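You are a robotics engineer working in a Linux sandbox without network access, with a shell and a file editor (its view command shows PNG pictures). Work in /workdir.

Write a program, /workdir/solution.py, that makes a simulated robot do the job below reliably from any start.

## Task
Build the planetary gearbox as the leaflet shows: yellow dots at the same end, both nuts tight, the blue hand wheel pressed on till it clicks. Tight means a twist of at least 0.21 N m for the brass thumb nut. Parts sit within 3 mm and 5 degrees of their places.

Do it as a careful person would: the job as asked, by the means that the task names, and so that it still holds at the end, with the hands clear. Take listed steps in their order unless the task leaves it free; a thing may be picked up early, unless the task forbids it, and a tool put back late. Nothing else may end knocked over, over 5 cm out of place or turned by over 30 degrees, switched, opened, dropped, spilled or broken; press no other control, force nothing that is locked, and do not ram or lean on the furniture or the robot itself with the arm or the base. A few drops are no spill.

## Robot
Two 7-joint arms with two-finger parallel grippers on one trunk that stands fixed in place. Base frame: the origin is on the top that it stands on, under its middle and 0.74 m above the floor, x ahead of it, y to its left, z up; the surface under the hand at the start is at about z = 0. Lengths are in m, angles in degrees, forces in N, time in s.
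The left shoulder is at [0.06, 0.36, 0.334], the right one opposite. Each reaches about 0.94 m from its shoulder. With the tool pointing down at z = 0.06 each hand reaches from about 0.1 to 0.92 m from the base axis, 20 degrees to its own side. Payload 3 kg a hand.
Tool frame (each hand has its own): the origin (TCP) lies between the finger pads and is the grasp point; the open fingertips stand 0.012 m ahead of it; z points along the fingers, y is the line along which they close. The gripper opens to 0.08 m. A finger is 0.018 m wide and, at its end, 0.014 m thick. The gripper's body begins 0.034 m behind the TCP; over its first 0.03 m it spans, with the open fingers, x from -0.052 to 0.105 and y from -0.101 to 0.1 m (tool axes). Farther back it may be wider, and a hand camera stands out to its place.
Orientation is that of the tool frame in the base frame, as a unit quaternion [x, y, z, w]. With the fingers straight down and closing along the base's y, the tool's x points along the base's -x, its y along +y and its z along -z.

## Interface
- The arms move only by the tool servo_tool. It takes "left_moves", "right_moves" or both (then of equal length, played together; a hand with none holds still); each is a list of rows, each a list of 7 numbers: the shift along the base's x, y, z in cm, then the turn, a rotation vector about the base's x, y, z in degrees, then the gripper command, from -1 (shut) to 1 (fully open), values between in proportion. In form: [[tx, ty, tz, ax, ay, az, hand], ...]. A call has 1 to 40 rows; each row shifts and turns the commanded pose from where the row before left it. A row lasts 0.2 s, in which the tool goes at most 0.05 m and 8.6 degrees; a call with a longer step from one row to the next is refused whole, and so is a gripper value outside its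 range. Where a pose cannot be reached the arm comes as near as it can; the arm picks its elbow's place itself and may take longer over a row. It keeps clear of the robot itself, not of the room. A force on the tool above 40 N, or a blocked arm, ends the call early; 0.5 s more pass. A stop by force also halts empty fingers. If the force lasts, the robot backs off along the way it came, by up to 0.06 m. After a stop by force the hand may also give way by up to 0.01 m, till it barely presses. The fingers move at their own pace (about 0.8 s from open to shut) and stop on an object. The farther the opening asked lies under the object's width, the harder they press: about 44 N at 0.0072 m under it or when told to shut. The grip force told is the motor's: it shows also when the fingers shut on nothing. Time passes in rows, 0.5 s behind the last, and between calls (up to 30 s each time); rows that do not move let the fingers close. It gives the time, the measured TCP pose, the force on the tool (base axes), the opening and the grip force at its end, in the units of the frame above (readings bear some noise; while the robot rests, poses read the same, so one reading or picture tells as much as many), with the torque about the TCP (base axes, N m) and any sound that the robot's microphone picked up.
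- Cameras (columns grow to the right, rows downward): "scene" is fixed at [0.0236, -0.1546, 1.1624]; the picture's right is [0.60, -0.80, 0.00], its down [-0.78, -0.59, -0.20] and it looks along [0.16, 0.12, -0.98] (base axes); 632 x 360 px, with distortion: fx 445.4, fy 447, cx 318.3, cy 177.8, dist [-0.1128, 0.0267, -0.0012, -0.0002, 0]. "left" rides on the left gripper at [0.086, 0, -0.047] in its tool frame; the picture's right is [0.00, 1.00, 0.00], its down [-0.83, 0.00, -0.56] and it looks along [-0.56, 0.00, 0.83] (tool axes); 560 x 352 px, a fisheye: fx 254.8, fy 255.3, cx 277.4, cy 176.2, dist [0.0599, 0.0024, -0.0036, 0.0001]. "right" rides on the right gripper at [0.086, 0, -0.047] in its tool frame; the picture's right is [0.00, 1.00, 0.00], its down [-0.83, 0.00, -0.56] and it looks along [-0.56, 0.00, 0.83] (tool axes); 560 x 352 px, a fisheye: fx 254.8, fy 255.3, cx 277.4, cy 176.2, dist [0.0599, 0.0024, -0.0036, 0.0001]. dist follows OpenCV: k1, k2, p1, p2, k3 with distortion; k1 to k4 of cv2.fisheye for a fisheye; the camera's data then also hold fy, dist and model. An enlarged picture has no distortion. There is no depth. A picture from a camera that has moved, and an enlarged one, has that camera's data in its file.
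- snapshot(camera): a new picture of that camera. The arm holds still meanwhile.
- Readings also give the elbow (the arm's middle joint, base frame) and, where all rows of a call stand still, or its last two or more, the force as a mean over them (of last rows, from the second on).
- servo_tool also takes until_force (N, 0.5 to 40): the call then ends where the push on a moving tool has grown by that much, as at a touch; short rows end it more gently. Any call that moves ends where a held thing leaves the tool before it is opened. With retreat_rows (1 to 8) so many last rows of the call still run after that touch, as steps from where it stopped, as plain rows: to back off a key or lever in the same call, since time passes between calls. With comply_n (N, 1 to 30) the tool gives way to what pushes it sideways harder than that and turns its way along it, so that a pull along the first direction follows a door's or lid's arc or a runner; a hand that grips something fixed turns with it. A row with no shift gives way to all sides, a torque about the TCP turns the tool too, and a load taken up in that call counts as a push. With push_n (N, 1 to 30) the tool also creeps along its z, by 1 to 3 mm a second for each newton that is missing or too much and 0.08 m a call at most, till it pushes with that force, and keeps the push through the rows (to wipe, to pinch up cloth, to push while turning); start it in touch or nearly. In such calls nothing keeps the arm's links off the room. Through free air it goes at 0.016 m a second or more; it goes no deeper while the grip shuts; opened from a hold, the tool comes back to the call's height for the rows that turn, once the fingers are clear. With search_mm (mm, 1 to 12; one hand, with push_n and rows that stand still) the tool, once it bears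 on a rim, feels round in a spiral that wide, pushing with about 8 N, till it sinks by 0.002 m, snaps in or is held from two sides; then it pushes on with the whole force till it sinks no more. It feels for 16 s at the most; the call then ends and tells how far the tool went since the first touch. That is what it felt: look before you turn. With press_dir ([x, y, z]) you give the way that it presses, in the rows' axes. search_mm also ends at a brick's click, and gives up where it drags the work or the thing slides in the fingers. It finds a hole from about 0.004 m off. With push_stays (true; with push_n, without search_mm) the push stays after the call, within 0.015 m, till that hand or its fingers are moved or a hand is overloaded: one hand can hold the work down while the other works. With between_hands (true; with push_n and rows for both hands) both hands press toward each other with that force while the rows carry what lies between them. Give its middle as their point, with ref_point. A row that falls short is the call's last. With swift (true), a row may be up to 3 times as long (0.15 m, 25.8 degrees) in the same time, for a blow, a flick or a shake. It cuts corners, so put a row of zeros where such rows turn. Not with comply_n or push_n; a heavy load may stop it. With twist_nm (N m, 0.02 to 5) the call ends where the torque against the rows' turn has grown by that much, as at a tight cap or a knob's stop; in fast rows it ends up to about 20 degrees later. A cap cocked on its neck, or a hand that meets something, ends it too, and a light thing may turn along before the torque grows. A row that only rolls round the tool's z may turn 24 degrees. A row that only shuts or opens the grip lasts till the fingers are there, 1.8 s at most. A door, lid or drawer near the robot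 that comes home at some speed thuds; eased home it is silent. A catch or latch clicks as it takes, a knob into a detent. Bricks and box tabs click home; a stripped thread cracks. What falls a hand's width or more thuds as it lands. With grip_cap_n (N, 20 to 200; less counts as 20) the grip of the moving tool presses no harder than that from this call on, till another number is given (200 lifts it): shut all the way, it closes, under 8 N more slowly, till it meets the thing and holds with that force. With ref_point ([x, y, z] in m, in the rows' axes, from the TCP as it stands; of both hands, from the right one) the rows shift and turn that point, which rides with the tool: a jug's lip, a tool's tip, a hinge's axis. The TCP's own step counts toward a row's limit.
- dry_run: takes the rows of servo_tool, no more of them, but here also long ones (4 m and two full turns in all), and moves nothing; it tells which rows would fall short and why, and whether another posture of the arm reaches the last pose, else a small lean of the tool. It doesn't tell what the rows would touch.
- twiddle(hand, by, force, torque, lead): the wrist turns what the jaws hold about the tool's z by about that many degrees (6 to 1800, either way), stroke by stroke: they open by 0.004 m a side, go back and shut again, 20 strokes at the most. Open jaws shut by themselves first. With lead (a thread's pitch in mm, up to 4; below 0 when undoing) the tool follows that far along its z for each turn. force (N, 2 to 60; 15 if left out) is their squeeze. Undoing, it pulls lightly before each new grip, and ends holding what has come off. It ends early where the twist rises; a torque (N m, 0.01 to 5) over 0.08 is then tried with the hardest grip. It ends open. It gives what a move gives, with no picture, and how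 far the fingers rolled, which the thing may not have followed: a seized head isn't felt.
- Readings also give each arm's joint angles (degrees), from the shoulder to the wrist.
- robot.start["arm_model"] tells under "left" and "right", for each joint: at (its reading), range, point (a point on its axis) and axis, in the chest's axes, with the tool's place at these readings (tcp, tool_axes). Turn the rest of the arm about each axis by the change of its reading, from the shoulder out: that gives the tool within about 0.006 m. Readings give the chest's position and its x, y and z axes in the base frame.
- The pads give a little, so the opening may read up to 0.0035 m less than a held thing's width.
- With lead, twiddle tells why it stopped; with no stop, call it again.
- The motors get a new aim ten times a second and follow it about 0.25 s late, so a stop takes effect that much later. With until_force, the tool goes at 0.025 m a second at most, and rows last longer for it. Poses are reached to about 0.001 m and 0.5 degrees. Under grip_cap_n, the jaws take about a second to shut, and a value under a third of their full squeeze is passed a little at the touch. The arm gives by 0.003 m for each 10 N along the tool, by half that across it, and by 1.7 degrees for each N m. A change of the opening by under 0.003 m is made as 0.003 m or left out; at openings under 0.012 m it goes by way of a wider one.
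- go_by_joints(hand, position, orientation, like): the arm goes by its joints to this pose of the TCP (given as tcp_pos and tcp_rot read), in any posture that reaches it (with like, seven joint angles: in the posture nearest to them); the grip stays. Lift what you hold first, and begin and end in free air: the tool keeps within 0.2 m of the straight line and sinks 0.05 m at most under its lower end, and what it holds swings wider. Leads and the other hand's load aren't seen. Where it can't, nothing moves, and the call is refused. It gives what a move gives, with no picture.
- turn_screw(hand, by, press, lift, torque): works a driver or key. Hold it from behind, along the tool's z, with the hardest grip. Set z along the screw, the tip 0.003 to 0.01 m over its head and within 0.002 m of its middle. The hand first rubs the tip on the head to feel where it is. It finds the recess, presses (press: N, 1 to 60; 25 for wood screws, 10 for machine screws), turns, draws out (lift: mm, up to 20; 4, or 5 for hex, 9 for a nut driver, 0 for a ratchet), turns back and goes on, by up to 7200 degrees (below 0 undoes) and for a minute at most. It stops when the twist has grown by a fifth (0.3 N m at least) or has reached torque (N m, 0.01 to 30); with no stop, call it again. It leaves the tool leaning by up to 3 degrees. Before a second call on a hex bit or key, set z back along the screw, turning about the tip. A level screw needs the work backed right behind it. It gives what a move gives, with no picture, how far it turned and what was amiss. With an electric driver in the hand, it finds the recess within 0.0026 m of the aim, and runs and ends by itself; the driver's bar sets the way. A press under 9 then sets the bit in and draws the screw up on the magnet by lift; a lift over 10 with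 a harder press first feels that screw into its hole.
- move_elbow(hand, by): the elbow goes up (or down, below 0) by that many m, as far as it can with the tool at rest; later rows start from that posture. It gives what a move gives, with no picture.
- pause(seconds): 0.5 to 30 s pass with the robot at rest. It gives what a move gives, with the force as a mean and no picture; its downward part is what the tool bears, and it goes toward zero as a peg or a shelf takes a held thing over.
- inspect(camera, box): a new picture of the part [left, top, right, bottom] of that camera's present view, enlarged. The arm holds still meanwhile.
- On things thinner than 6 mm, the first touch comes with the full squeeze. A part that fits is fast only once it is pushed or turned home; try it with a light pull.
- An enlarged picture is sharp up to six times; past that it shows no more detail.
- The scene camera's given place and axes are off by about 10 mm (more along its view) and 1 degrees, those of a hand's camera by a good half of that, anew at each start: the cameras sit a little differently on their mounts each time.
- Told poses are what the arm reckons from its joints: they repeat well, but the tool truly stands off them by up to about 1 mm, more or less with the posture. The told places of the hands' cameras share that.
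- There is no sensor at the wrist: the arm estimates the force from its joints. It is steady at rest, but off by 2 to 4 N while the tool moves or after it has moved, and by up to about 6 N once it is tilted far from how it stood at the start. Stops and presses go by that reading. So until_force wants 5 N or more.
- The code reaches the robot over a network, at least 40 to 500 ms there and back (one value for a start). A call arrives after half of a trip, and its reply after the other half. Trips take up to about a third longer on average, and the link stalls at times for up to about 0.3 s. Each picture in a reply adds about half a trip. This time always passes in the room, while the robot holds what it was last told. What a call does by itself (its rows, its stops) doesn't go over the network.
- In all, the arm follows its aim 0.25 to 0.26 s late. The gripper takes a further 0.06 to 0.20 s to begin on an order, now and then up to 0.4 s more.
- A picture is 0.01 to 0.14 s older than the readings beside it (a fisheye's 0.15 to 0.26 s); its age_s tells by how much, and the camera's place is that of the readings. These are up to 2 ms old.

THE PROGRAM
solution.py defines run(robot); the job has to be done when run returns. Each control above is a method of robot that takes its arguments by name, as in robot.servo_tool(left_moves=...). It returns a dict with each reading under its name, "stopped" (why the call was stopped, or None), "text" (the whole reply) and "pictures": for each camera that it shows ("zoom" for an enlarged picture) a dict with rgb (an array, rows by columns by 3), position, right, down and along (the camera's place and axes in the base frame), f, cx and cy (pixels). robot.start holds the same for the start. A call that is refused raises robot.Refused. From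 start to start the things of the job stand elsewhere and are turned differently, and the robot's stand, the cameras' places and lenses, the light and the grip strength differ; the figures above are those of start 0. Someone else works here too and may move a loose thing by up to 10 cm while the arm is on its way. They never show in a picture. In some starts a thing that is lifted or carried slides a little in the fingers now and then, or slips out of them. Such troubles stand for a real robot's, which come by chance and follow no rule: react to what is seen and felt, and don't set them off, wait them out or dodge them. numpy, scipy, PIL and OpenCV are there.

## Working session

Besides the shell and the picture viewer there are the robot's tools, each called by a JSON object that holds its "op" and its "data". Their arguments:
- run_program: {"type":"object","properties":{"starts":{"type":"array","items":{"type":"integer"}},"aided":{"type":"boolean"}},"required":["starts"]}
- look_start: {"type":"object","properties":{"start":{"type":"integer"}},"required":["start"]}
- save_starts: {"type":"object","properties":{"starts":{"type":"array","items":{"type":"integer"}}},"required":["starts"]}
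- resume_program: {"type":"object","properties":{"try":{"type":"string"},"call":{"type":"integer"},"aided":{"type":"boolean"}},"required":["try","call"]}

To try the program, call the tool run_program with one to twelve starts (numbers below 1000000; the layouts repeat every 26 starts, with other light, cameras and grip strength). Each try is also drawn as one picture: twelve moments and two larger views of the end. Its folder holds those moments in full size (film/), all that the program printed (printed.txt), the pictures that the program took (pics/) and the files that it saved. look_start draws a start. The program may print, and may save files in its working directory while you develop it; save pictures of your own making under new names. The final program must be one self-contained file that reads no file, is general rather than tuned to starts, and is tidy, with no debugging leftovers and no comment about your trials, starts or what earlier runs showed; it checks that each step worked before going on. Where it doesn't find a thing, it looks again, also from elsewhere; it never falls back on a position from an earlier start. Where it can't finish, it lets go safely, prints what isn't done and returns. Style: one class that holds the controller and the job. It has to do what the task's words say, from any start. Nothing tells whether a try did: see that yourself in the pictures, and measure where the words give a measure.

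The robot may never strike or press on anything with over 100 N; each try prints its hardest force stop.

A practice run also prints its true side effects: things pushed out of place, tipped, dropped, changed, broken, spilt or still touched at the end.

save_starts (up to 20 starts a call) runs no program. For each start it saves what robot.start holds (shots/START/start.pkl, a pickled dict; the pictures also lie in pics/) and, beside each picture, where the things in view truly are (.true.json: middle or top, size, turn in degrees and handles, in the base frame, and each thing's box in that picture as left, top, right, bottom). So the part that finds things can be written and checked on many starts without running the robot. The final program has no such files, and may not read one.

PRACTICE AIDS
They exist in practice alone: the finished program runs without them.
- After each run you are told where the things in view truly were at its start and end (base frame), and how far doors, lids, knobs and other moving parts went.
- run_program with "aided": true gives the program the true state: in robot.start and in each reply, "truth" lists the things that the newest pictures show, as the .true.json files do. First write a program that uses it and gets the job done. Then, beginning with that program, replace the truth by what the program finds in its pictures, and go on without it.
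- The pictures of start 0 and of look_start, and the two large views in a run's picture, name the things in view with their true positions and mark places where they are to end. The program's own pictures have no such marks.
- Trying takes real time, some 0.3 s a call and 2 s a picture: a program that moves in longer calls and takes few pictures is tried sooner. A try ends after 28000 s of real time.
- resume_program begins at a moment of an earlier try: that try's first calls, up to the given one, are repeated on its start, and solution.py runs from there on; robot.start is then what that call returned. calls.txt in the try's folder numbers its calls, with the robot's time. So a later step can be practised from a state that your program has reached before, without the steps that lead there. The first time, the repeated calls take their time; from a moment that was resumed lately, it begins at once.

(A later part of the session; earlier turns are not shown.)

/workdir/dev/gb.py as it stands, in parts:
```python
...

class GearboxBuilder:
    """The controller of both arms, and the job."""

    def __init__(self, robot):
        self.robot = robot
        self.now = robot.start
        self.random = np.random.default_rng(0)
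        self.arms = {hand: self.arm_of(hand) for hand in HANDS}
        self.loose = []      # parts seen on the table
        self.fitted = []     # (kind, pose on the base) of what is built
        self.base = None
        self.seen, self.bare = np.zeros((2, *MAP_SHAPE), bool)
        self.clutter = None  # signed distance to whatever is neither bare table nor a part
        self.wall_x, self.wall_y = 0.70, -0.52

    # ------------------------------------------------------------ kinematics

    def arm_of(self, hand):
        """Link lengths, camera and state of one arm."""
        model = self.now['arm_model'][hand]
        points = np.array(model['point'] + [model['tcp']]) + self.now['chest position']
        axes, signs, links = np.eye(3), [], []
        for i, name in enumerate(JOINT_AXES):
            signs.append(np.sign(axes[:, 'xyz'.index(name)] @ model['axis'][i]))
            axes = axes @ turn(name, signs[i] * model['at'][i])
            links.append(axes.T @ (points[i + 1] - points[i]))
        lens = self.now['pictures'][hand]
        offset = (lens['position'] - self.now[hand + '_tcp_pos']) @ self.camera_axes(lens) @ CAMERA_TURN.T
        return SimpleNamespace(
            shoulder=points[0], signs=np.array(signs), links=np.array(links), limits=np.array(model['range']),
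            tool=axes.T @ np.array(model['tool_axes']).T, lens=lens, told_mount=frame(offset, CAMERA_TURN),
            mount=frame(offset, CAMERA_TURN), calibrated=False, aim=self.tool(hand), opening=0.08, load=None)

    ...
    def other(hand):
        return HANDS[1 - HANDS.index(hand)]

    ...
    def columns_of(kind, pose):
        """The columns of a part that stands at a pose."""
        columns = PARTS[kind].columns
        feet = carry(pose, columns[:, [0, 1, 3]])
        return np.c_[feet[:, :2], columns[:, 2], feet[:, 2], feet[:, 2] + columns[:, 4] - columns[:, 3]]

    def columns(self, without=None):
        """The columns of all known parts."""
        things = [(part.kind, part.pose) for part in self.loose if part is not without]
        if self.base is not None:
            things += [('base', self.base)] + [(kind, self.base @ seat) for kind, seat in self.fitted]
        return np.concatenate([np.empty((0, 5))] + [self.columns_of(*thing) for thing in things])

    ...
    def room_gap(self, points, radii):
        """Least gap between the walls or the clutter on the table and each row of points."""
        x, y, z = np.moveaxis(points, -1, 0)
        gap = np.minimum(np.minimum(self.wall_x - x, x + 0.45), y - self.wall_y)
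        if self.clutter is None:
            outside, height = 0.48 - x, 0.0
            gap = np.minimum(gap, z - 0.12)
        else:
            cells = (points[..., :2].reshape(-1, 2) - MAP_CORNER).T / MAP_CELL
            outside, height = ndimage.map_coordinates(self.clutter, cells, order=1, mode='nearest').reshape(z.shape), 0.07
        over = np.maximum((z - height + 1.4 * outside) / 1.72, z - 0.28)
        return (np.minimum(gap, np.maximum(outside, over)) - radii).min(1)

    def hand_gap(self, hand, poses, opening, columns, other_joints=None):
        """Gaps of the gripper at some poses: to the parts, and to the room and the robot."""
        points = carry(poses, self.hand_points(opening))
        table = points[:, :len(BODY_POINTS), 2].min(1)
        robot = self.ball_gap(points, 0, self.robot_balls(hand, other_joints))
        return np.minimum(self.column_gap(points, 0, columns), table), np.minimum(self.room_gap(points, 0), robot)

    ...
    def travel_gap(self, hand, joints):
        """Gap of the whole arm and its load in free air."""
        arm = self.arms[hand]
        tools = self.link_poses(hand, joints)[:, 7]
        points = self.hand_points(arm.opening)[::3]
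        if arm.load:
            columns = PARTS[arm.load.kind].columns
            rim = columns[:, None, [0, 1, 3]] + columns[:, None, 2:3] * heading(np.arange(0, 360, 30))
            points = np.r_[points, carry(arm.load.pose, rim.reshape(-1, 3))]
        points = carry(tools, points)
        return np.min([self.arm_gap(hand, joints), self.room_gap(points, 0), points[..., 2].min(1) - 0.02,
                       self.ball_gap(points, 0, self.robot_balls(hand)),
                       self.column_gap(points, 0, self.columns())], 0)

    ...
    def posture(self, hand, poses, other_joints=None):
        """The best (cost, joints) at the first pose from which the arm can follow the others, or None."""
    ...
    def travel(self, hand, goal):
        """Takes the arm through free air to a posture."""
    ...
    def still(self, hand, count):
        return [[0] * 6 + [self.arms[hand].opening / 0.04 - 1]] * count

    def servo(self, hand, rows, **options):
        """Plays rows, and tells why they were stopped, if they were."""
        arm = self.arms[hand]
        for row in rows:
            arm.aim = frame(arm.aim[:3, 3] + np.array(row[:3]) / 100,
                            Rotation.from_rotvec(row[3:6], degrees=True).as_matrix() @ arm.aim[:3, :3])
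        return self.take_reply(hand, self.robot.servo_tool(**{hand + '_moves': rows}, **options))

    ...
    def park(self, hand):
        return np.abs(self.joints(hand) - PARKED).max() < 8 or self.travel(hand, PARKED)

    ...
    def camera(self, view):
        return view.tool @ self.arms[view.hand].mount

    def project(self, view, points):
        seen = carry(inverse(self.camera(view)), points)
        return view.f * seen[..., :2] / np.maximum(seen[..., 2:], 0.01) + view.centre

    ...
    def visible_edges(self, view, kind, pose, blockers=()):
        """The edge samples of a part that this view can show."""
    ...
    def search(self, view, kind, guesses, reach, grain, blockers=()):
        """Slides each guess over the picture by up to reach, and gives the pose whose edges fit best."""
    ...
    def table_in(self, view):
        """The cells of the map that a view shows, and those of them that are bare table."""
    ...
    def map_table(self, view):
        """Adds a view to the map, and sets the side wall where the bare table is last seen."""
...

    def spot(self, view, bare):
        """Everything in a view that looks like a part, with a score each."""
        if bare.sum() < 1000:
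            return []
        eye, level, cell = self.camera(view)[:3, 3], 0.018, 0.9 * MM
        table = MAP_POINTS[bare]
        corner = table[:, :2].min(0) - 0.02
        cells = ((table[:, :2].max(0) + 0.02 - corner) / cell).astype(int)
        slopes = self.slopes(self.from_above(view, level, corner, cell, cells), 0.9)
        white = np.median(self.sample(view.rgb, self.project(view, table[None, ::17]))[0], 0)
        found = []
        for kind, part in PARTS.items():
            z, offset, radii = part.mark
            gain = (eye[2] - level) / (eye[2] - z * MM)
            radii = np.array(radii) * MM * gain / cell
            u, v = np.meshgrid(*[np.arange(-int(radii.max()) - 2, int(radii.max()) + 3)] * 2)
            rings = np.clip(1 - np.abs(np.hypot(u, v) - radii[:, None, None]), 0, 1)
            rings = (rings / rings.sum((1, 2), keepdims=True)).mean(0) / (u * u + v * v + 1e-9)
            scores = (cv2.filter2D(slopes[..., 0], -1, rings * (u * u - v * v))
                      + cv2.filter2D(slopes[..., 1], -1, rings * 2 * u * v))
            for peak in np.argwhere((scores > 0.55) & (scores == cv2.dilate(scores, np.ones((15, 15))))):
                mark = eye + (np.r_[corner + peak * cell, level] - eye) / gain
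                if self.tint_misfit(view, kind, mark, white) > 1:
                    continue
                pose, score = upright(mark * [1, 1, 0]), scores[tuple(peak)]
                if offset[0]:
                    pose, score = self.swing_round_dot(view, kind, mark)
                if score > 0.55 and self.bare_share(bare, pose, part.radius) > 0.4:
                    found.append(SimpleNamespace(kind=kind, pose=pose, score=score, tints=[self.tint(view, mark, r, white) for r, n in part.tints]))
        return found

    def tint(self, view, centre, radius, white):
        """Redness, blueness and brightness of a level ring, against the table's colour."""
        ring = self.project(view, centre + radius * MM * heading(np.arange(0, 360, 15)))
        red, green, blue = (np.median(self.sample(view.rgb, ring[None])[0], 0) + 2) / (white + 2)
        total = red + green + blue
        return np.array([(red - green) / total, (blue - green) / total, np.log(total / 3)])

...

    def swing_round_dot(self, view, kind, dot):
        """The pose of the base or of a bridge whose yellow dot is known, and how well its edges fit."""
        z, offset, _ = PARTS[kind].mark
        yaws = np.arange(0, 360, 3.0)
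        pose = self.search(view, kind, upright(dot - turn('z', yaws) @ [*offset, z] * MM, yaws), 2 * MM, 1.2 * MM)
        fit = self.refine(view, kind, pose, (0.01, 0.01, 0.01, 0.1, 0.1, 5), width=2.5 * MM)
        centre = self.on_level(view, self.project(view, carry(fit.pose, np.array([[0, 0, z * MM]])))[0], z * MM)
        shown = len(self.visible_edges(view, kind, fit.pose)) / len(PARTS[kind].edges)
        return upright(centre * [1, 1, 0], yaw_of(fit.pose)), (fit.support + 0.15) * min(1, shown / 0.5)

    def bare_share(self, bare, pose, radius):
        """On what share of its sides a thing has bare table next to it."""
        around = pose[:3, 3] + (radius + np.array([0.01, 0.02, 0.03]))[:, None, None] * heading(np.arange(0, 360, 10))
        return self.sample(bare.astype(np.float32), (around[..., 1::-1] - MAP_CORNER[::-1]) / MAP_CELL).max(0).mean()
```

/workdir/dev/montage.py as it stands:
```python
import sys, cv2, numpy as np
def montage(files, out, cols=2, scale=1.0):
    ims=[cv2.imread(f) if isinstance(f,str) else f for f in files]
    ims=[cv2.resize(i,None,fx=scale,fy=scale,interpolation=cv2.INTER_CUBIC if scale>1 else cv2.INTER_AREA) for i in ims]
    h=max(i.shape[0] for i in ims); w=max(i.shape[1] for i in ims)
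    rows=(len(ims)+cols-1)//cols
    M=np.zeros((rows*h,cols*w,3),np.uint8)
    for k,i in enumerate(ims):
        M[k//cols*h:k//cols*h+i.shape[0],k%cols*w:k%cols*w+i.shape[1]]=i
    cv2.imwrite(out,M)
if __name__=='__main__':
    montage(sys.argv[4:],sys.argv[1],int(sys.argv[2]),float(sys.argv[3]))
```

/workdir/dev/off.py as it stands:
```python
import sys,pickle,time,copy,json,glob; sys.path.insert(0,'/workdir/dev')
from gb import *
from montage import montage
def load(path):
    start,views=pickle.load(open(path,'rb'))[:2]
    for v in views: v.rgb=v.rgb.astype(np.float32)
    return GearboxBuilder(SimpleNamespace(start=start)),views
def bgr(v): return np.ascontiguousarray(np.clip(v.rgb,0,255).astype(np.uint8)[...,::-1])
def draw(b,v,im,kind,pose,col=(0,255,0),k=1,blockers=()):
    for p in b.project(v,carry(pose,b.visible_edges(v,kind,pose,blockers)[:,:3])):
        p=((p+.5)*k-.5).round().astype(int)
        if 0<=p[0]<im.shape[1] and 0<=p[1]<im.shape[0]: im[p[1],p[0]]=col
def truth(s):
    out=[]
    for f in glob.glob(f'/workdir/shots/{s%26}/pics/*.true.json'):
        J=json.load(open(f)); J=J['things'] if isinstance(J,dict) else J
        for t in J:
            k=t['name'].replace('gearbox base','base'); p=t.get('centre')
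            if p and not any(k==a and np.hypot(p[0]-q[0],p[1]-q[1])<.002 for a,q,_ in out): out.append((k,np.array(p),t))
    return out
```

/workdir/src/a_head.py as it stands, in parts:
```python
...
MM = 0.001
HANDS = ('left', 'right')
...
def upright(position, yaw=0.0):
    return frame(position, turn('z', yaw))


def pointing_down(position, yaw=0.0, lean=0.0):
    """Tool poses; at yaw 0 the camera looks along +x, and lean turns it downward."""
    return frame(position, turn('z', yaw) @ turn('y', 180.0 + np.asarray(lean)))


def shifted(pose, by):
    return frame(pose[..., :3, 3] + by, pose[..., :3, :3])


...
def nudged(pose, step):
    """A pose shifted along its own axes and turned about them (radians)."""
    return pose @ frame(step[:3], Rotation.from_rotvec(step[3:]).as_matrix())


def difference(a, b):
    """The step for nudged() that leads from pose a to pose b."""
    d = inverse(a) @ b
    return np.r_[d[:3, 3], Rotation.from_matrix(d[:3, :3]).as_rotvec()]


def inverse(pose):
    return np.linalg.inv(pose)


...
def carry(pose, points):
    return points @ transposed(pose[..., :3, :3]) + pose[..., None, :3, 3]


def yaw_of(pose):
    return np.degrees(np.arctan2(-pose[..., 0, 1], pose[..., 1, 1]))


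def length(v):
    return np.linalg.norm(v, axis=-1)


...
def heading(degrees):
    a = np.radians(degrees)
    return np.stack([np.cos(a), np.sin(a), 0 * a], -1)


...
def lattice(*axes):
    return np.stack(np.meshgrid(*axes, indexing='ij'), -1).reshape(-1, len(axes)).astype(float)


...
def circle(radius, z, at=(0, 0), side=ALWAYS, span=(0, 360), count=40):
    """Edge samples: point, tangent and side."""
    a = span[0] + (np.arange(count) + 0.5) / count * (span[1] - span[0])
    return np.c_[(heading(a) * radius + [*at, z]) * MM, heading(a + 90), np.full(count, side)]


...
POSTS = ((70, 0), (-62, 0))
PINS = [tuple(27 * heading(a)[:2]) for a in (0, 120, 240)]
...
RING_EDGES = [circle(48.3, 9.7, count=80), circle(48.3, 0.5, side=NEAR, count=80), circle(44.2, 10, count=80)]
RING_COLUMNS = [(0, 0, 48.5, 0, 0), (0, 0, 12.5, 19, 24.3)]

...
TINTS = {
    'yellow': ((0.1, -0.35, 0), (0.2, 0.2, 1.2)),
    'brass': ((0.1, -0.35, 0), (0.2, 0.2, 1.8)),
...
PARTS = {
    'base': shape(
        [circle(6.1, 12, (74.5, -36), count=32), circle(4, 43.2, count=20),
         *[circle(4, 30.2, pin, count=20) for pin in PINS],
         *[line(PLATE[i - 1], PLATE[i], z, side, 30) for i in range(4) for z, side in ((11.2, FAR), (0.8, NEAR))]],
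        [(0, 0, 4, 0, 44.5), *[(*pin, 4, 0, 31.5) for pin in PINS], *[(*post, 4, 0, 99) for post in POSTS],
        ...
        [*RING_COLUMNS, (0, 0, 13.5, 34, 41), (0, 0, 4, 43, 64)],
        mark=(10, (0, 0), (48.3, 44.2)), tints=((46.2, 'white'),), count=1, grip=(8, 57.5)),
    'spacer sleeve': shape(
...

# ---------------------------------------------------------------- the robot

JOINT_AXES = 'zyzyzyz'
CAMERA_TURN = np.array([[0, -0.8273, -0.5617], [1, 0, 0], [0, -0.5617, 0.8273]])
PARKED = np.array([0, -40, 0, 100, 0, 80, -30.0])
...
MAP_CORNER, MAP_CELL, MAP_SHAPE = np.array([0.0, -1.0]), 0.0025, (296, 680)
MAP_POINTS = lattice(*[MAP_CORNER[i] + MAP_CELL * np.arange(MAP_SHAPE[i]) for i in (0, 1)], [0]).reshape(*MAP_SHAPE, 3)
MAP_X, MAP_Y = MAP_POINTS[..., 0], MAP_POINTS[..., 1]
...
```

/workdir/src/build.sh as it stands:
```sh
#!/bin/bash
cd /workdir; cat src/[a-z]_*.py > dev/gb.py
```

```bash
cd /workdir; python3 - <<'E'
s=open('/workdir/src/a_head.py').read()
a=s.index("    'yellow': (("); b=s.index("}",a)
s=s[:a]+"""    'yellow': ((0.09, -0.32, -0.1), (0.08, 0.14, 0.9)),
    'brass': ((0.15, -0.3, -0.2), (0.12, 0.14, 1.3)),
    'orange': ((0.32, -0.15, -0.2), (0.15, 0.11, 0.9)),
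    'red': ((0.52, -0.03, -0.6), (0.25, 0.1, 0.9)),
    'green': ((-0.28, -0.25, -0.7), (0.18, 0.16, 1.0)),
    'blue': ((-0.22, 0.18, -0.1), (0.13, 0.12, 1.0)),
    'white': ((0, 0, 0.2), (0.05, 0.07, 0.65)),
    'grey': ((0, 0.02, -0.35), (0.06, 0.08, 0.6)),
    'steel': ((0, 0, 0.2), (0.05, 0.1, 1.2)),
    'black': ((0, 0, -1.4), (0.08, 0.12, 0.9)),
"""+s[b:]
s=s.replace("mark=(10, (0, 0), (48.3, 44.2))","mark=(10, (0, 0), (48.3,))")
s=s.replace("RING_COLUMNS = [(0, 0, 48.5, 0, 0), (0, 0, 12.5, 19, 24.3)]","RING_COLUMNS = [(0, 0, 48.5, 20, 24.3)]")
s=s.replace("""

# ---------------------------------------------------------------- the robot
""","""
# The leaflet's steps: the part, its place on the base, the height of its foot when it
# is home, and the height of its foot when it first meets what it goes onto.
STEPS = [SimpleNamespace(kind=kind, seat=upright(np.array([*place, home]) * MM), entry=entry * MM)
         for kind, places, home, entry in (
             ('sun gear', [(0, 0)], 12, 44.5),
             ('planet gear', PINS, 12, 31.5),
             ('lower ring gear', [(0, 0)], 12, 31.5),
             ('spacer sleeve', POSTS, 12, 99),
             ('pin bridge', [(0, 0)], 37.4, 99),
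             ('planet gear', PINS, 45.4, 64),
             ('upper ring gear', [(0, 0)], 45.4, 64),
             ('spacer sleeve', POSTS, 45.4, 99),
             ('bearing bridge', [(0, 0)], 70.8, 99),
             ('ball bearing', [(0, 0)], 73.5, 99),
             ('thumb nut', POSTS, 78.8, 99),
             ('hand wheel', [(0, 0)], 85, 99))
         for place in places]


# ---------------------------------------------------------------- the robot
""")
s+="""
# Where each hand first looks at the table.
SURVEY = {'left': [(0.17, 0.3), (0.46, 0.3), (0.46, 0.03), (0.17, 0.03)],
          'right': [(0.17, -0.24), (0.46, -0.24), (0.46, -0.5), (0.15, -0.52), (0.42, -0.74)]}

"""
open('/workdir/src/a_head.py','w').write(s)

s=open('/workdir/src/b_motion.py').read()
a=s.index("        if self.clutter is None:"); b=s.index("    def hand_gap")
s=s[:a]+'''        if self.clutter is None:
            near = np.minimum(z - 0.12, np.maximum((z - 1.3 * (x - 0.46)) / 1.64, z - 0.3))
        else:
            cells = (points.reshape(-1, 3) - [*MAP_CORNER, 0]).T / (2 * MAP_CELL)
            near = ndimage.map_coordinates(self.clutter, cells, order=1, mode='nearest').reshape(z.shape)
            near += np.maximum(np.maximum(z - 0.4, -x), 0)
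        return (np.minimum(gap, near) - radii).min(1)

'''+s[b:]
s=s.replace("self.clutter = None  # signed distance to whatever is neither bare table nor a part","self.clutter = None  # distances to whatever is neither table nor a part\n        self.views = []      # the wide views of the table")
s=s.replace("rim = columns[:, None, [0, 1, 3]] + columns[:, None, 2:3] * heading(np.arange(0, 360, 30))","rim = columns[:, None, :3] * [1, 1, 0] + columns[:, None, 2:3] * heading(np.arange(0, 360, 30))")
open('/workdir/src/b_motion.py','w').write(s)

s=open('/workdir/src/d_survey.py').read()
s=s.replace("def spot(self, view, bare):\n        \"\"\"Everything in a view that looks like a part, with a score each.\"\"\"","def spot(self, view, bare, kinds=PARTS):\n        \"\"\"Everything in a view that looks like a part, with a score each.\"\"\"")
s=s.replace("""        for kind, part in PARTS.items():
            z, offset, radii = part.mark
""","""        for kind in kinds:
            part = PARTS[kind]
            z, _, radii = part.mark
""")
s=s.replace("""                if offset[0]:
                    pose, score = self.swing_round_dot(view, kind, mark)
                if score > 0.55 and self.bare_share(bare, pose, part.radius) > 0.4:
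                    found.append(SimpleNamespace(kind=kind, pose=pose, score=score, tints=[self.tint(view, mark, r, white) for r, n in part.tints]))
""","""                if part.radius > 0.04:
                    pose, score = self.fit_to_mark(view, kind, mark)
                if score > 0.78 and self.bare_share(bare, pose, part.radius) > 0.35:
                    found.append(SimpleNamespace(kind=kind, pose=pose, score=score))
""")
s=s.replace('''    def swing_round_dot(self, view, kind, dot):
        """The pose of the base or of a bridge whose yellow dot is known, and how well its edges fit."""''','''    def fit_to_mark(self, view, kind, mark):
        """The pose of a large part whose rim or yellow dot is known, and how well its edges fit."""''')
s=s.replace("yaws = np.arange(0, 360, 3.0)\n        pose = self.search(view, kind, upright(dot -","yaws = np.arange(0, 360, 3.0 if offset[0] else 360.0)\n        pose = self.search(view, kind, upright(mark -")
s+='''
    def overlap(self, a, b):
        """Whether two parts would stand in each other."""
        first, second = self.columns_of(a.kind, a.pose), self.columns_of(b.kind, b.pose)
        return (cdist(first[:, :2], second[:, :2]) - first[:, 2:3] - second[:, 2]).min() < -0.004

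    def take_stock(self, sightings):
        """Adds parts to the list of loose ones, the large and the clear ones first."""
        for part in sorted(sightings, key=lambda part: -part.score - (PARTS[part.kind].radius > 0.04)):
            others = self.loose + [SimpleNamespace(kind='base', pose=self.base)]
            if part.kind in self.missing() and not any(self.overlap(part, other) for other in others):
                self.loose.append(part)

    def missing(self):
        """The kinds of part of which some are neither built in nor seen on the table."""
        known = ['base'] + [part.kind for part in self.loose] + [kind for kind, _ in self.fitted]
        return [kind for kind, part in PARTS.items() if known.count(kind) < part.count]

    def explained(self, margin):
        """The cells of the map at or near a known part or the robot's feet."""
        feet = [(*arm.shoulder[:2], 0.11, 0, 0) for arm in self.arms.values()] + [(0, 0, 0.09, 0, 0)]
        cells = np.zeros(MAP_SHAPE, np.uint8)
        for x, y, radius, _, _ in np.r_[self.columns(), feet]:
            row, column = np.round(([x, y] - MAP_CORNER) / MAP_CELL).astype(int).tolist()
            cv2.circle(cells, (column, row), int((radius + margin) / MAP_CELL), 1, -1)
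        return cells > 0

    def map_clutter(self):
        """Distances to the other things on the bench: low ones in front, and leaflets that lean back."""
        taken = ndimage.binary_opening(~self.bare & ~self.explained(0.018) & (MAP_X > 0.12), iterations=3)
        labels = ndimage.label(taken)[0]
        taken = (taken & (np.bincount(labels.ravel()) > 1500)[labels])[::2, ::2]
        cell = 2 * MAP_CELL
        heights = np.minimum(0.065, 2.5 * cell * ndimage.distance_transform_edt(taken))
        for row in range(int(0.46 / cell), len(taken)):
            before = ndimage.maximum_filter1d(heights[row - 1], 1 if row % 3 else 3)
            heights[row] = taken[row] * np.minimum(before + 1.2 * cell, 0.3)
        self.clutter = ndimage.distance_transform_edt(heights[..., None] <= cell * np.arange(81) + 0.001, cell)

    # ------------------------------------------------------------ looking round

    def viewpoints(self, hand, point, distance, leans):
        """Free tool poses from which the camera faces a point, the steepest first."""
        lean, yaw = lattice(leans, sorted(np.arange(-180, 180, 20), key=abs)).T
        poses = pointing_down([0, 0, 0], yaw, lean)
        poses = shifted(poses, point - carry(poses @ self.arms[hand].mount, np.array([[0, 0.1 * -distance, distance]]))[:, 0])
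        return poses[np.minimum(*self.hand_gap(hand, poses, 0.08, self.columns())) > 0.03]

    def go_to_one(self, hand, poses, among):
        """Goes to whichever of the first few reachable poses suits the arm best."""
        options = []
        for pose in poses:
            found = self.posture(hand, [pose])
            if found and self.travel_gap(hand, found[1])[0] > 0.02:
                options.append((found[0] + 0.02 * len(options), found[1]))
            if len(options) >= among:
                break
        for _, joints in sorted(options, key=lambda option: option[0])[:3]:
            if self.travel(hand, joints):
                return not self.servo(hand, self.still(hand, 1))
        return False

    def wide_view(self, hands, place, shuffled=False):
        """A view of the table round a place, by the first hand that gets there, or None."""
        point = np.array([*place[:2], 0.0])
        for hand, distance in [(hand, distance) for distance in (0.37, 0.28) for hand in hands]:
            self.park(self.other(hand))
            self.arms[hand].opening = 0.08
            poses = self.viewpoints(hand, point, distance, (34, 20, 6, -8))
            if self.go_to_one(hand, self.random.permutation(poses) if shuffled else poses, 3 if shuffled else 12):
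                return self.look(hand, point, 0.61 * distance)
        return None

    @staticmethod
    def hands_for(place):
        return HANDS if place[1] > -0.05 else HANDS[::-1]

    def doubtful_places(self):
        """Places worth another look: things not made out, then table not seen, then anywhere."""
        inside = (MAP_Y > self.wall_y + 0.03) & (MAP_Y < 0.5) & (MAP_X > 0.04) & (MAP_X < self.wall_x - 0.04)
        unknown = ndimage.binary_opening(~self.bare & ~self.explained(0.018) & inside, iterations=3)
        labels, count = ndimage.label(unknown)
        sizes = np.bincount(labels.ravel())
        places = [MAP_POINTS[labels == k].mean(0) for k in range(1, count + 1) if sizes[k] < 6000]
        unseen = ndimage.distance_transform_edt(unknown & ~self.seen)
        while unseen.max() > 6:
            places.append(MAP_POINTS[np.unravel_index(unseen.argmax(), MAP_SHAPE)])
            unseen[length(MAP_POINTS - places[-1]) < 0.15] = 0
        return places + list(self.random.permutation(lattice((0.2, 0.45), np.arange(self.wall_y + 0.15, 0.4, 0.2), [0])))

    def look_again(self, enough, first=()):
        """Takes further views of the table, and hands them out one by one, till there is enough."""
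        visited = []
        while not enough() and len(visited) < 16:
            fresh = [place for place in [*first, *self.doubtful_places()]
                     if all(length(place - old) > 0.06 for old in visited)]
            if not fresh:
                return
            visited.append(fresh[0])
            view = self.wide_view(self.hands_for(fresh[0]), fresh[0], shuffled=len(visited) > 1)
            if view:
                yield view

    def find_base(self):
        """Looks over the table with both cameras, as they are told to sit."""
        for hand in HANDS:
            for place in SURVEY[hand]:
                view = self.wide_view([hand], place) if place[1] > self.wall_y - 0.03 else None
                if view:
                    self.views.append(view)
                    self.map_table(view)
        sightings = [base for view in self.views for base in self.spot(view, self.table_in(view)[1], ['base'])]
        for view in self.look_again(lambda: sightings):
            self.views.append(view)
            sightings += self.spot(view, self.map_table(view), ['base'])
        if not sightings:
            raise Stuck('the base was not found')
        self.base = max(sightings, key=lambda base: base.score).pose

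    def find_parts(self):
        """Reads the views again with the measured cameras, and looks further for what they lack."""
        self.seen[:], self.bare[:] = False, False
        self.take_stock([part for view in self.views for part in self.spot(view, self.map_table(view))])
        for view in self.look_again(lambda: not self.missing()):
            self.take_stock(self.spot(view, self.map_table(view), self.missing()))
        self.map_clutter()

    def calibrate(self, hand):
        """Measures how a camera sits on its hand, from views of the base."""
        arm, centre = self.arms[hand], self.base[:3, 3] + [0, 0, 0.02]
        self.park(self.other(hand))
        poses, shots = self.viewpoints(hand, centre, 0.25, (0, 28, -14)), []
        while len(shots) < 5 and len(poses):
            novelty = np.min([np.full(len(poses), 9.0)] + [length((poses - shot.tool)[:, :3, :3].reshape(-1, 9))
                                                           for shot in shots], 0)
            poses = poses[np.argsort(-novelty, kind='stable')]
            if not self.go_to_one(hand, poses, 3):
                break
            view = self.look(hand, centre, 0.125)
            poses = poses[length((poses - view.tool)[:, :3, :3].reshape(-1, 9)) > 0.1]
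            pose = self.search(view, 'base', self.base @ upright([0, 0, 0], np.arange(-6, 7, 1.5)), 0.035, 1.5 * MM)
            for width in (6 * MM, 2 * MM):
                fit = self.refine(view, 'base', pose, (0.02, 0.02, 0.02, 3, 3, 5), width=width)
                pose = fit.pose
            if fit.support > 0.55:
                spread = inverse(fit.weight + np.eye(6)) + np.diag([0.0004] * 3 + [0.002] * 3) ** 2
                shots.append(SimpleNamespace(tool=view.tool, base=inverse(self.camera(view)) @ pose,
                                             weight=np.linalg.cholesky(inverse(spread)).T))
        if len(shots) < 3:
            raise Stuck(f'the {hand} camera could not be measured')

        def misses(x):
            mount, base = nudged(arm.told_mount, x[:6]), nudged(self.base, x[6:])
            return np.concatenate([x / [0.01, 0.01, 0.01, 0.02, 0.02, 0.02, 0.05, 0.05, 0.0005, 0.002, 0.002, 0.2]]
                                  + [shot.weight @ difference(shot.tool @ mount @ shot.base, base) for shot in shots])

        solution = least_squares(misses, np.zeros(12), x_scale=0.001, loss='soft_l1', f_scale=2).x
        self.note('calib', hand, len(shots), (solution * 1000).round(1), np.abs(misses(solution)[12:]).max().round(1))
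        arm.mount = nudged(arm.told_mount, solution[:6])
        self.base = on_table(nudged(self.base, solution[6:]))
'''
open('/workdir/src/d_survey.py','w').write(s)
s=open('/workdir/src/a_head.py').read()
s=s.replace("def pointing_down(","def on_table(pose):\n    return upright(pose[:3, 3] * [1, 1, 0], yaw_of(pose))\n\n\ndef pointing_down(")
open('/workdir/src/a_head.py','w').write(s)
s=open('/workdir/src/b_motion.py').read()
s=s.replace("class GearboxBuilder:","Stuck = RuntimeError\n\n\nclass GearboxBuilder:").replace("calibrated=False, ","")
s=s.replace("    # ------------------------------------------------------------ kinematics","    def note(self, *words):\n        pass\n\n    # ------------------------------------------------------------ kinematics")
open('/workdir/src/b_motion.py','w').write(s)
E
bash src/build.sh
cat > dev/dbg.py <<'E'
import sys,time,pickle,os; sys.path.insert(0,'/workdir/dev')
from gb import *
np.set_printoptions(precision=2,suppress=True,linewidth=200)
class Counting:
    def __init__(s,r,n=0): s._r=r; s.n=n; s.start=r.start; s.Refused=r.Refused
    def __getattr__(s,k):
        f=getattr(s._r,k)
        def g(*a,**kw):
            s.n+=1
            return f(*a,**kw)
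        return g
STATE=('arms','loose','fitted','base','seen','bare','wall_y')
class D(GearboxBuilder):
    quiet=False
    def __init__(s,robot,state=None):
        S=pickle.load(open(state,'rb')) if state else None
        r=Counting(robot,S['n'] if S else 0)
        if S: r.start=S['start']
        super().__init__(r); s.first=r.start; s.log=open('log.txt','w'); s.t0=time.time()
        if S:
            for k in S['keys']: setattr(s,k,S['keys'][k])
            s.now=robot.start; s.map_clutter()
    def note(s,*w):
        t=' '.join(str(np.round(x,2) if isinstance(x,(float,np.floating)) else x) for x in w)
        print(f"[{s.robot.n} {s.now['time_s']:.0f}s]",t,file=s.log,flush=True)
    def save(s,name):
        first={k:v for k,v in s.first.items() if k!='truth'}
        pickle.dump(dict(n=s.robot.n,start=first,keys={k:getattr(s,k) for k in STATE}),open(name+'.pkl','wb')); s.note('saved',name,round(time.time()-s.t0))
    def look(s,*a,**k):
        v=super().look(*a,**k); v.n=s.robot.n; v.fits=[]
        pickle.dump(dict(vars(v),rgb=None,mount=s.arms[v.hand].mount),open(f'view{v.n:03d}.pkl','wb'))
        return v
    def refine(s,view,kind,pose,spread,prior=None,blockers=(),**k):
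        f=super().refine(view,kind,pose,spread,prior,blockers,**k)
        view.fits=[x for x in view.fits if x[0]!=kind]+[(kind,f.pose,blockers)]
        im=np.ascontiguousarray(np.clip(view.rgb*min(2.5,200/np.percentile(view.rgb,97)),0,255).astype(np.uint8)[...,::-1])
        for kd,p,bl in view.fits:
            for q in s.project(view,carry(p,s.visible_edges(view,kd,p,bl)[:,:3])): cv2.circle(im,tuple((q*16).round().astype(int).tolist()),14,(255,0,255) if kd=='base' else (0,255,0),-1,cv2.LINE_AA,4)
        cv2.putText(im,str(view.n),(4,22),0,.8,(255,255,255),2)
        cv2.imwrite(f'fit{view.n:03d}.jpg',im)
        return f
    def take_reply(s,hand,reply):
        if reply['stopped']: s.note('  stop:',reply['stopped'][:150])
        return super().take_reply(hand,reply)
E
cat > solution.py <<'E'
import sys; sys.path.insert(0,'/workdir/dev')
from dbg import *
def run(robot):
    b=D(robot)
    b.park('right'); b.park('left')
    b.find_base(); b.note('base',b.base[:3,3]*1000,yaw_of(b.base),b.wall_y)
    for hand in ('right','left'):
        b.calibrate(hand); b.note('base',b.base[:3,3]*1000,yaw_of(b.base))
    b.find_parts()
    for p in b.loose: b.note(p.kind,p.pose[:2,3]*1000,yaw_of(p.pose),p.score)
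    b.note(b.missing(),b.wall_y)
    b.park('left')
    b.save('s0')
    for v in b.views: v.rgb=v.rgb.astype(np.uint8)
    pickle.dump((robot.start,b.views),open('survey.pkl','wb'))
E
```

```text
(no output)
```

{"op": "run_program", "data": {"starts": [0], "aided": true}}

```text
start 0: the program ran to its end; ended at 171 s after 104 calls; force stops 0; side effects: none; picture: runs/013_start0/film.png
truly, at the start (base frame, m): gearbox base middle [0.322, -0.176, 0.049], turned -95.0 degrees; sun gear middle [0.148, -0.177, 0.01], turned -163.0 degrees; planet gear middle [0.146, -0.106, 0.01], turned 93.0 degrees; planet gear middle [0.082, 0.112, 0.01], turned 41.0 degrees; planet gear middle [0.113, 0.231, 0.01], turned -78.0 degrees; planet gear middle [0.236, 0.016, 0.01], turned 73.0 degrees; planet gear middle [0.205, 0.101, 0.01], turned -20.0 degrees; planet gear middle [0.285, 0.104, 0.01], turned -113.0 degrees; lower ring gear middle [0.429, 0.053, 0.032], turned -1.0 degrees; upper ring gear middle [0.434, -0.533, 0.027], turned 29.0 degrees; pin bridge middle [0.443, -0.113, 0.013], turned -86.0 degrees; bearing bridge middle [0.447, -0.318, 0.004], turned 105.0 degrees; spacer sleeve middle [0.182, -0.552, 0.013], turned -77.0 degrees; spacer sleeve middle [0.361, -0.369, 0.013], turned 50.0 degrees; spacer sleeve middle [0.203, -0.507, 0.013], turned -124.0 degrees; spacer sleeve middle [0.147, -0.253, 0.013], turned -114.0 degrees
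truly, at the end (base frame, m): gearbox base middle [0.322, -0.176, 0.049], turned -95.0 degrees; sun gear middle [0.148, -0.177, 0.01], turned -163.0 degrees; planet gear middle [0.146, -0.106, 0.01], turned 93.0 degrees; planet gear middle [0.082, 0.112, 0.01], turned 41.0 degrees; planet gear middle [0.113, 0.231, 0.01], turned -78.0 degrees; planet gear middle [0.236, 0.016, 0.01], turned 73.0 degrees; planet gear middle [0.205, 0.101, 0.01], turned -20.0 degrees; planet gear middle [0.285, 0.104, 0.01], turned -113.0 degrees; lower ring gear middle [0.429, 0.053, 0.032], turned -1.0 degrees; upper ring gear middle [0.434, -0.533, 0.027], turned 29.0 degrees; pin bridge middle [0.443, -0.113, 0.013], turned -86.0 degrees; bearing bridge middle [0.447, -0.318, 0.004], turned 105.0 degrees; spacer sleeve middle [0.182, -0.552, 0.013], turned -77.0 degrees; spacer sleeve middle [0.361, -0.369, 0.013], turned 50.0 degrees; spacer sleeve middle [0.203, -0.507, 0.013], turned -124.0 degrees; spacer sleeve middle [0.147, -0.253, 0.013], turned -114.0 degrees
```

```bash
cd /workdir; d=$(ls -d runs/*_start0 | tail -1); echo $d; cat $d/log.txt; tail -3 $d/calls.txt; ls $d | tr '\n' ' '; python3 -c "
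import numpy as np; print(np.load('dev/camR0.npy')*1000, np.load('dev/camL0.npy')*1000)"
```

```text
runs/013_start0
[31 40s] base [ 318.08 -181.29    0.  ] -94.01 -0.74
[46 72s] calib right 5 [-3.6  5.2 11.5 -6.4 18.8  0.9 -4.5  2.5  0.7  0.2 -2.3 -8.6] 3.3
[46 72s] base [ 320.89 -176.97    0.  ] -94.5
[63 102s] calib left 5 [  3.5  -0.9 -10.6   0.    5.5   0.4   0.2  -0.2   0.2  -1.5  -0.5  -1.6] 3.6
[63 102s] base [ 320.65 -177.12    0.  ] -94.59
[104 171s] lower ring gear [427.3   53.04] -0.0 1.05
[104 171s] bearing bridge [ 447.68 -323.8 ] 105.45 1.02
[104 171s] pin bridge [ 441.26 -108.86] -86.35 0.94
[104 171s] thumb nut [ 204.47 -256.74] 0.0 0.99
[104 171s] spacer sleeve [ 181.72 -554.45] 0.0 0.99
[104 171s] spacer sleeve [ 360.66 -371.1 ] 0.0 0.98
[104 171s] planet gear [233.72  15.42] 0.0 0.97
[104 171s] planet gear [202.3   99.78] 0.0 0.97
[104 171s] planet gear [ 143.97 -106.65] 0.0 0.96
[104 171s] planet gear [282.18 102.47] 0.0 0.96
[104 171s] spacer sleeve [ 201.12 -507.43] 0.0 0.95
[104 171s] planet gear [110.76 229.92] 0.0 0.95
[104 171s] spacer sleeve [ 146.91 -254.86] 0.0 0.95
[104 171s] sun gear [ 146.66 -177.55] 0.0 0.95
[104 171s] planet gear [ 80.24 111.4 ] 0.0 0.93
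[104 171s] hand wheel [313.6  -38.44] 0.0 0.93
[104 171s] ball bearing [ 244.4  -358.82] 0.0 0.92
[104 171s] thumb nut [ 174.28 -437.53] 0.0 0.9
[104 171s] ['upper ring gear'] -0.72
[104 171s] saved s0 137
102 170.1 s go_by_joints
103 170.8 s servo_tool
104 170.8 s inspect
calls.txt film film.png fit012.jpg fit019.jpg fit022.jpg fit025.jpg fit034.jpg fit037.jpg fit040.jpg fit043.jpg fit046.jpg fit051.jpg fit054.jpg fit057.jpg fit060.jpg fit063.jpg fit070.jpg fit081.jpg log.txt pics printed.txt s0.pkl solution.py survey.pkl view006.pkl view009.pkl view012.pkl view015.pkl view019.pkl view022.pkl view025.pkl view028.pkl view031.pkl view034.pkl view037.pkl view040.pkl view043.pkl view046.pkl view051.pkl view054.pkl view057.pkl view060.pkl view063.pkl view067.pkl view070.pkl view074.pkl view078.pkl view081.pkl view084.pkl view088.pkl view091.pkl view094.pkl view097.pkl view101.pkl view104.pkl [ -4.22289459   5.12160246  12.20305134   6.20570008 -20.81877503
  -1.81281588] [  3.41272825  -1.46758112 -10.38033083   2.40619564  -4.9203215
  -4.29078427]
```

```bash
cd /workdir; cat > dev/t1.py <<'E'
from off import *
np.set_printoptions(precision=2,suppress=True,linewidth=200)
for s in (0,29,34,35,39,43,44):
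    b,views=load(f'runs/012_start{s}/survey.pkl'); T=[q for k,q,_ in truth(s) if k=='upper ring gear']
    om=b.tint_misfit; of=b.fit_to_mark
    def tm(view,kind,mark,white):
        r=om(view,kind,mark,white)
        if length(mark[:2]-T[0][:2])<.03: print('  tint',b.tint(view,mark,46.2,white),b.tint(view,mark,6,white),round(r,2))
        return r
    def ff(view,kind,mark):
        r=of(view,kind,mark); print('  fit',round(r[1],2)); return r
    b.tint_misfit=tm; b.fit_to_mark=ff
    print(s)
    for v in views: 
        t=b.map_table(v)
        if v.hand=='right': b.spot(v,t,['upper ring gear'])
E
OMP_NUM_THREADS=1 python3 dev/t1.py;  python3 dev/montage.py dev/m.png 4 0.8 runs/013_start0/fit0{34,37,40,43,51,54,70,81}.jpg
```

```text
0
  tint [-0.27 -0.28 -0.96] [-0.32 -0.35 -1.08] 0.26
  fit 0.57
29
  tint [-0.28 -0.24 -0.65] [-0.39 -0.33 -1.03] 0.05
  fit 0.98
34
  tint [-0.28 -0.26 -0.68] [-0.33 -0.33 -1.04] 0.09
  fit 1.03
  tint [-0.12 -0.2  -1.07] [-0.31 -0.28 -0.62] 0.87
  fit 0.49
35
  tint [-0.31 -0.27 -0.85] [-0.36 -0.33 -0.9 ] 0.16
  fit 0.65
39
  tint [-0.13 -0.18 -1.13] [-0.4  -0.38 -1.26] 0.84
  fit 0.96
  tint [-0.26 -0.24 -0.69] [-0.41 -0.42 -1.49] 0.1
  fit 0.96
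43
  tint [-0.27 -0.26 -0.88] [-0.4  -0.38 -1.03] 0.18
  fit 0.89
44
  tint [-0.3  -0.26 -0.68] [-0.3  -0.27 -0.96] 0.1
  fit 0.74
  tint [-0.05 -0.07 -0.88] [-0.18 -0.17 -1.01] 1.26
  tint [-0.27 -0.23 -0.71] [-0.34 -0.29 -0.8 ] 0.12
  fit 0.99
  tint [-0.11 -0.11 -0.84] [-0.27 -0.25 -1.15] 0.94
  fit 0.51
```

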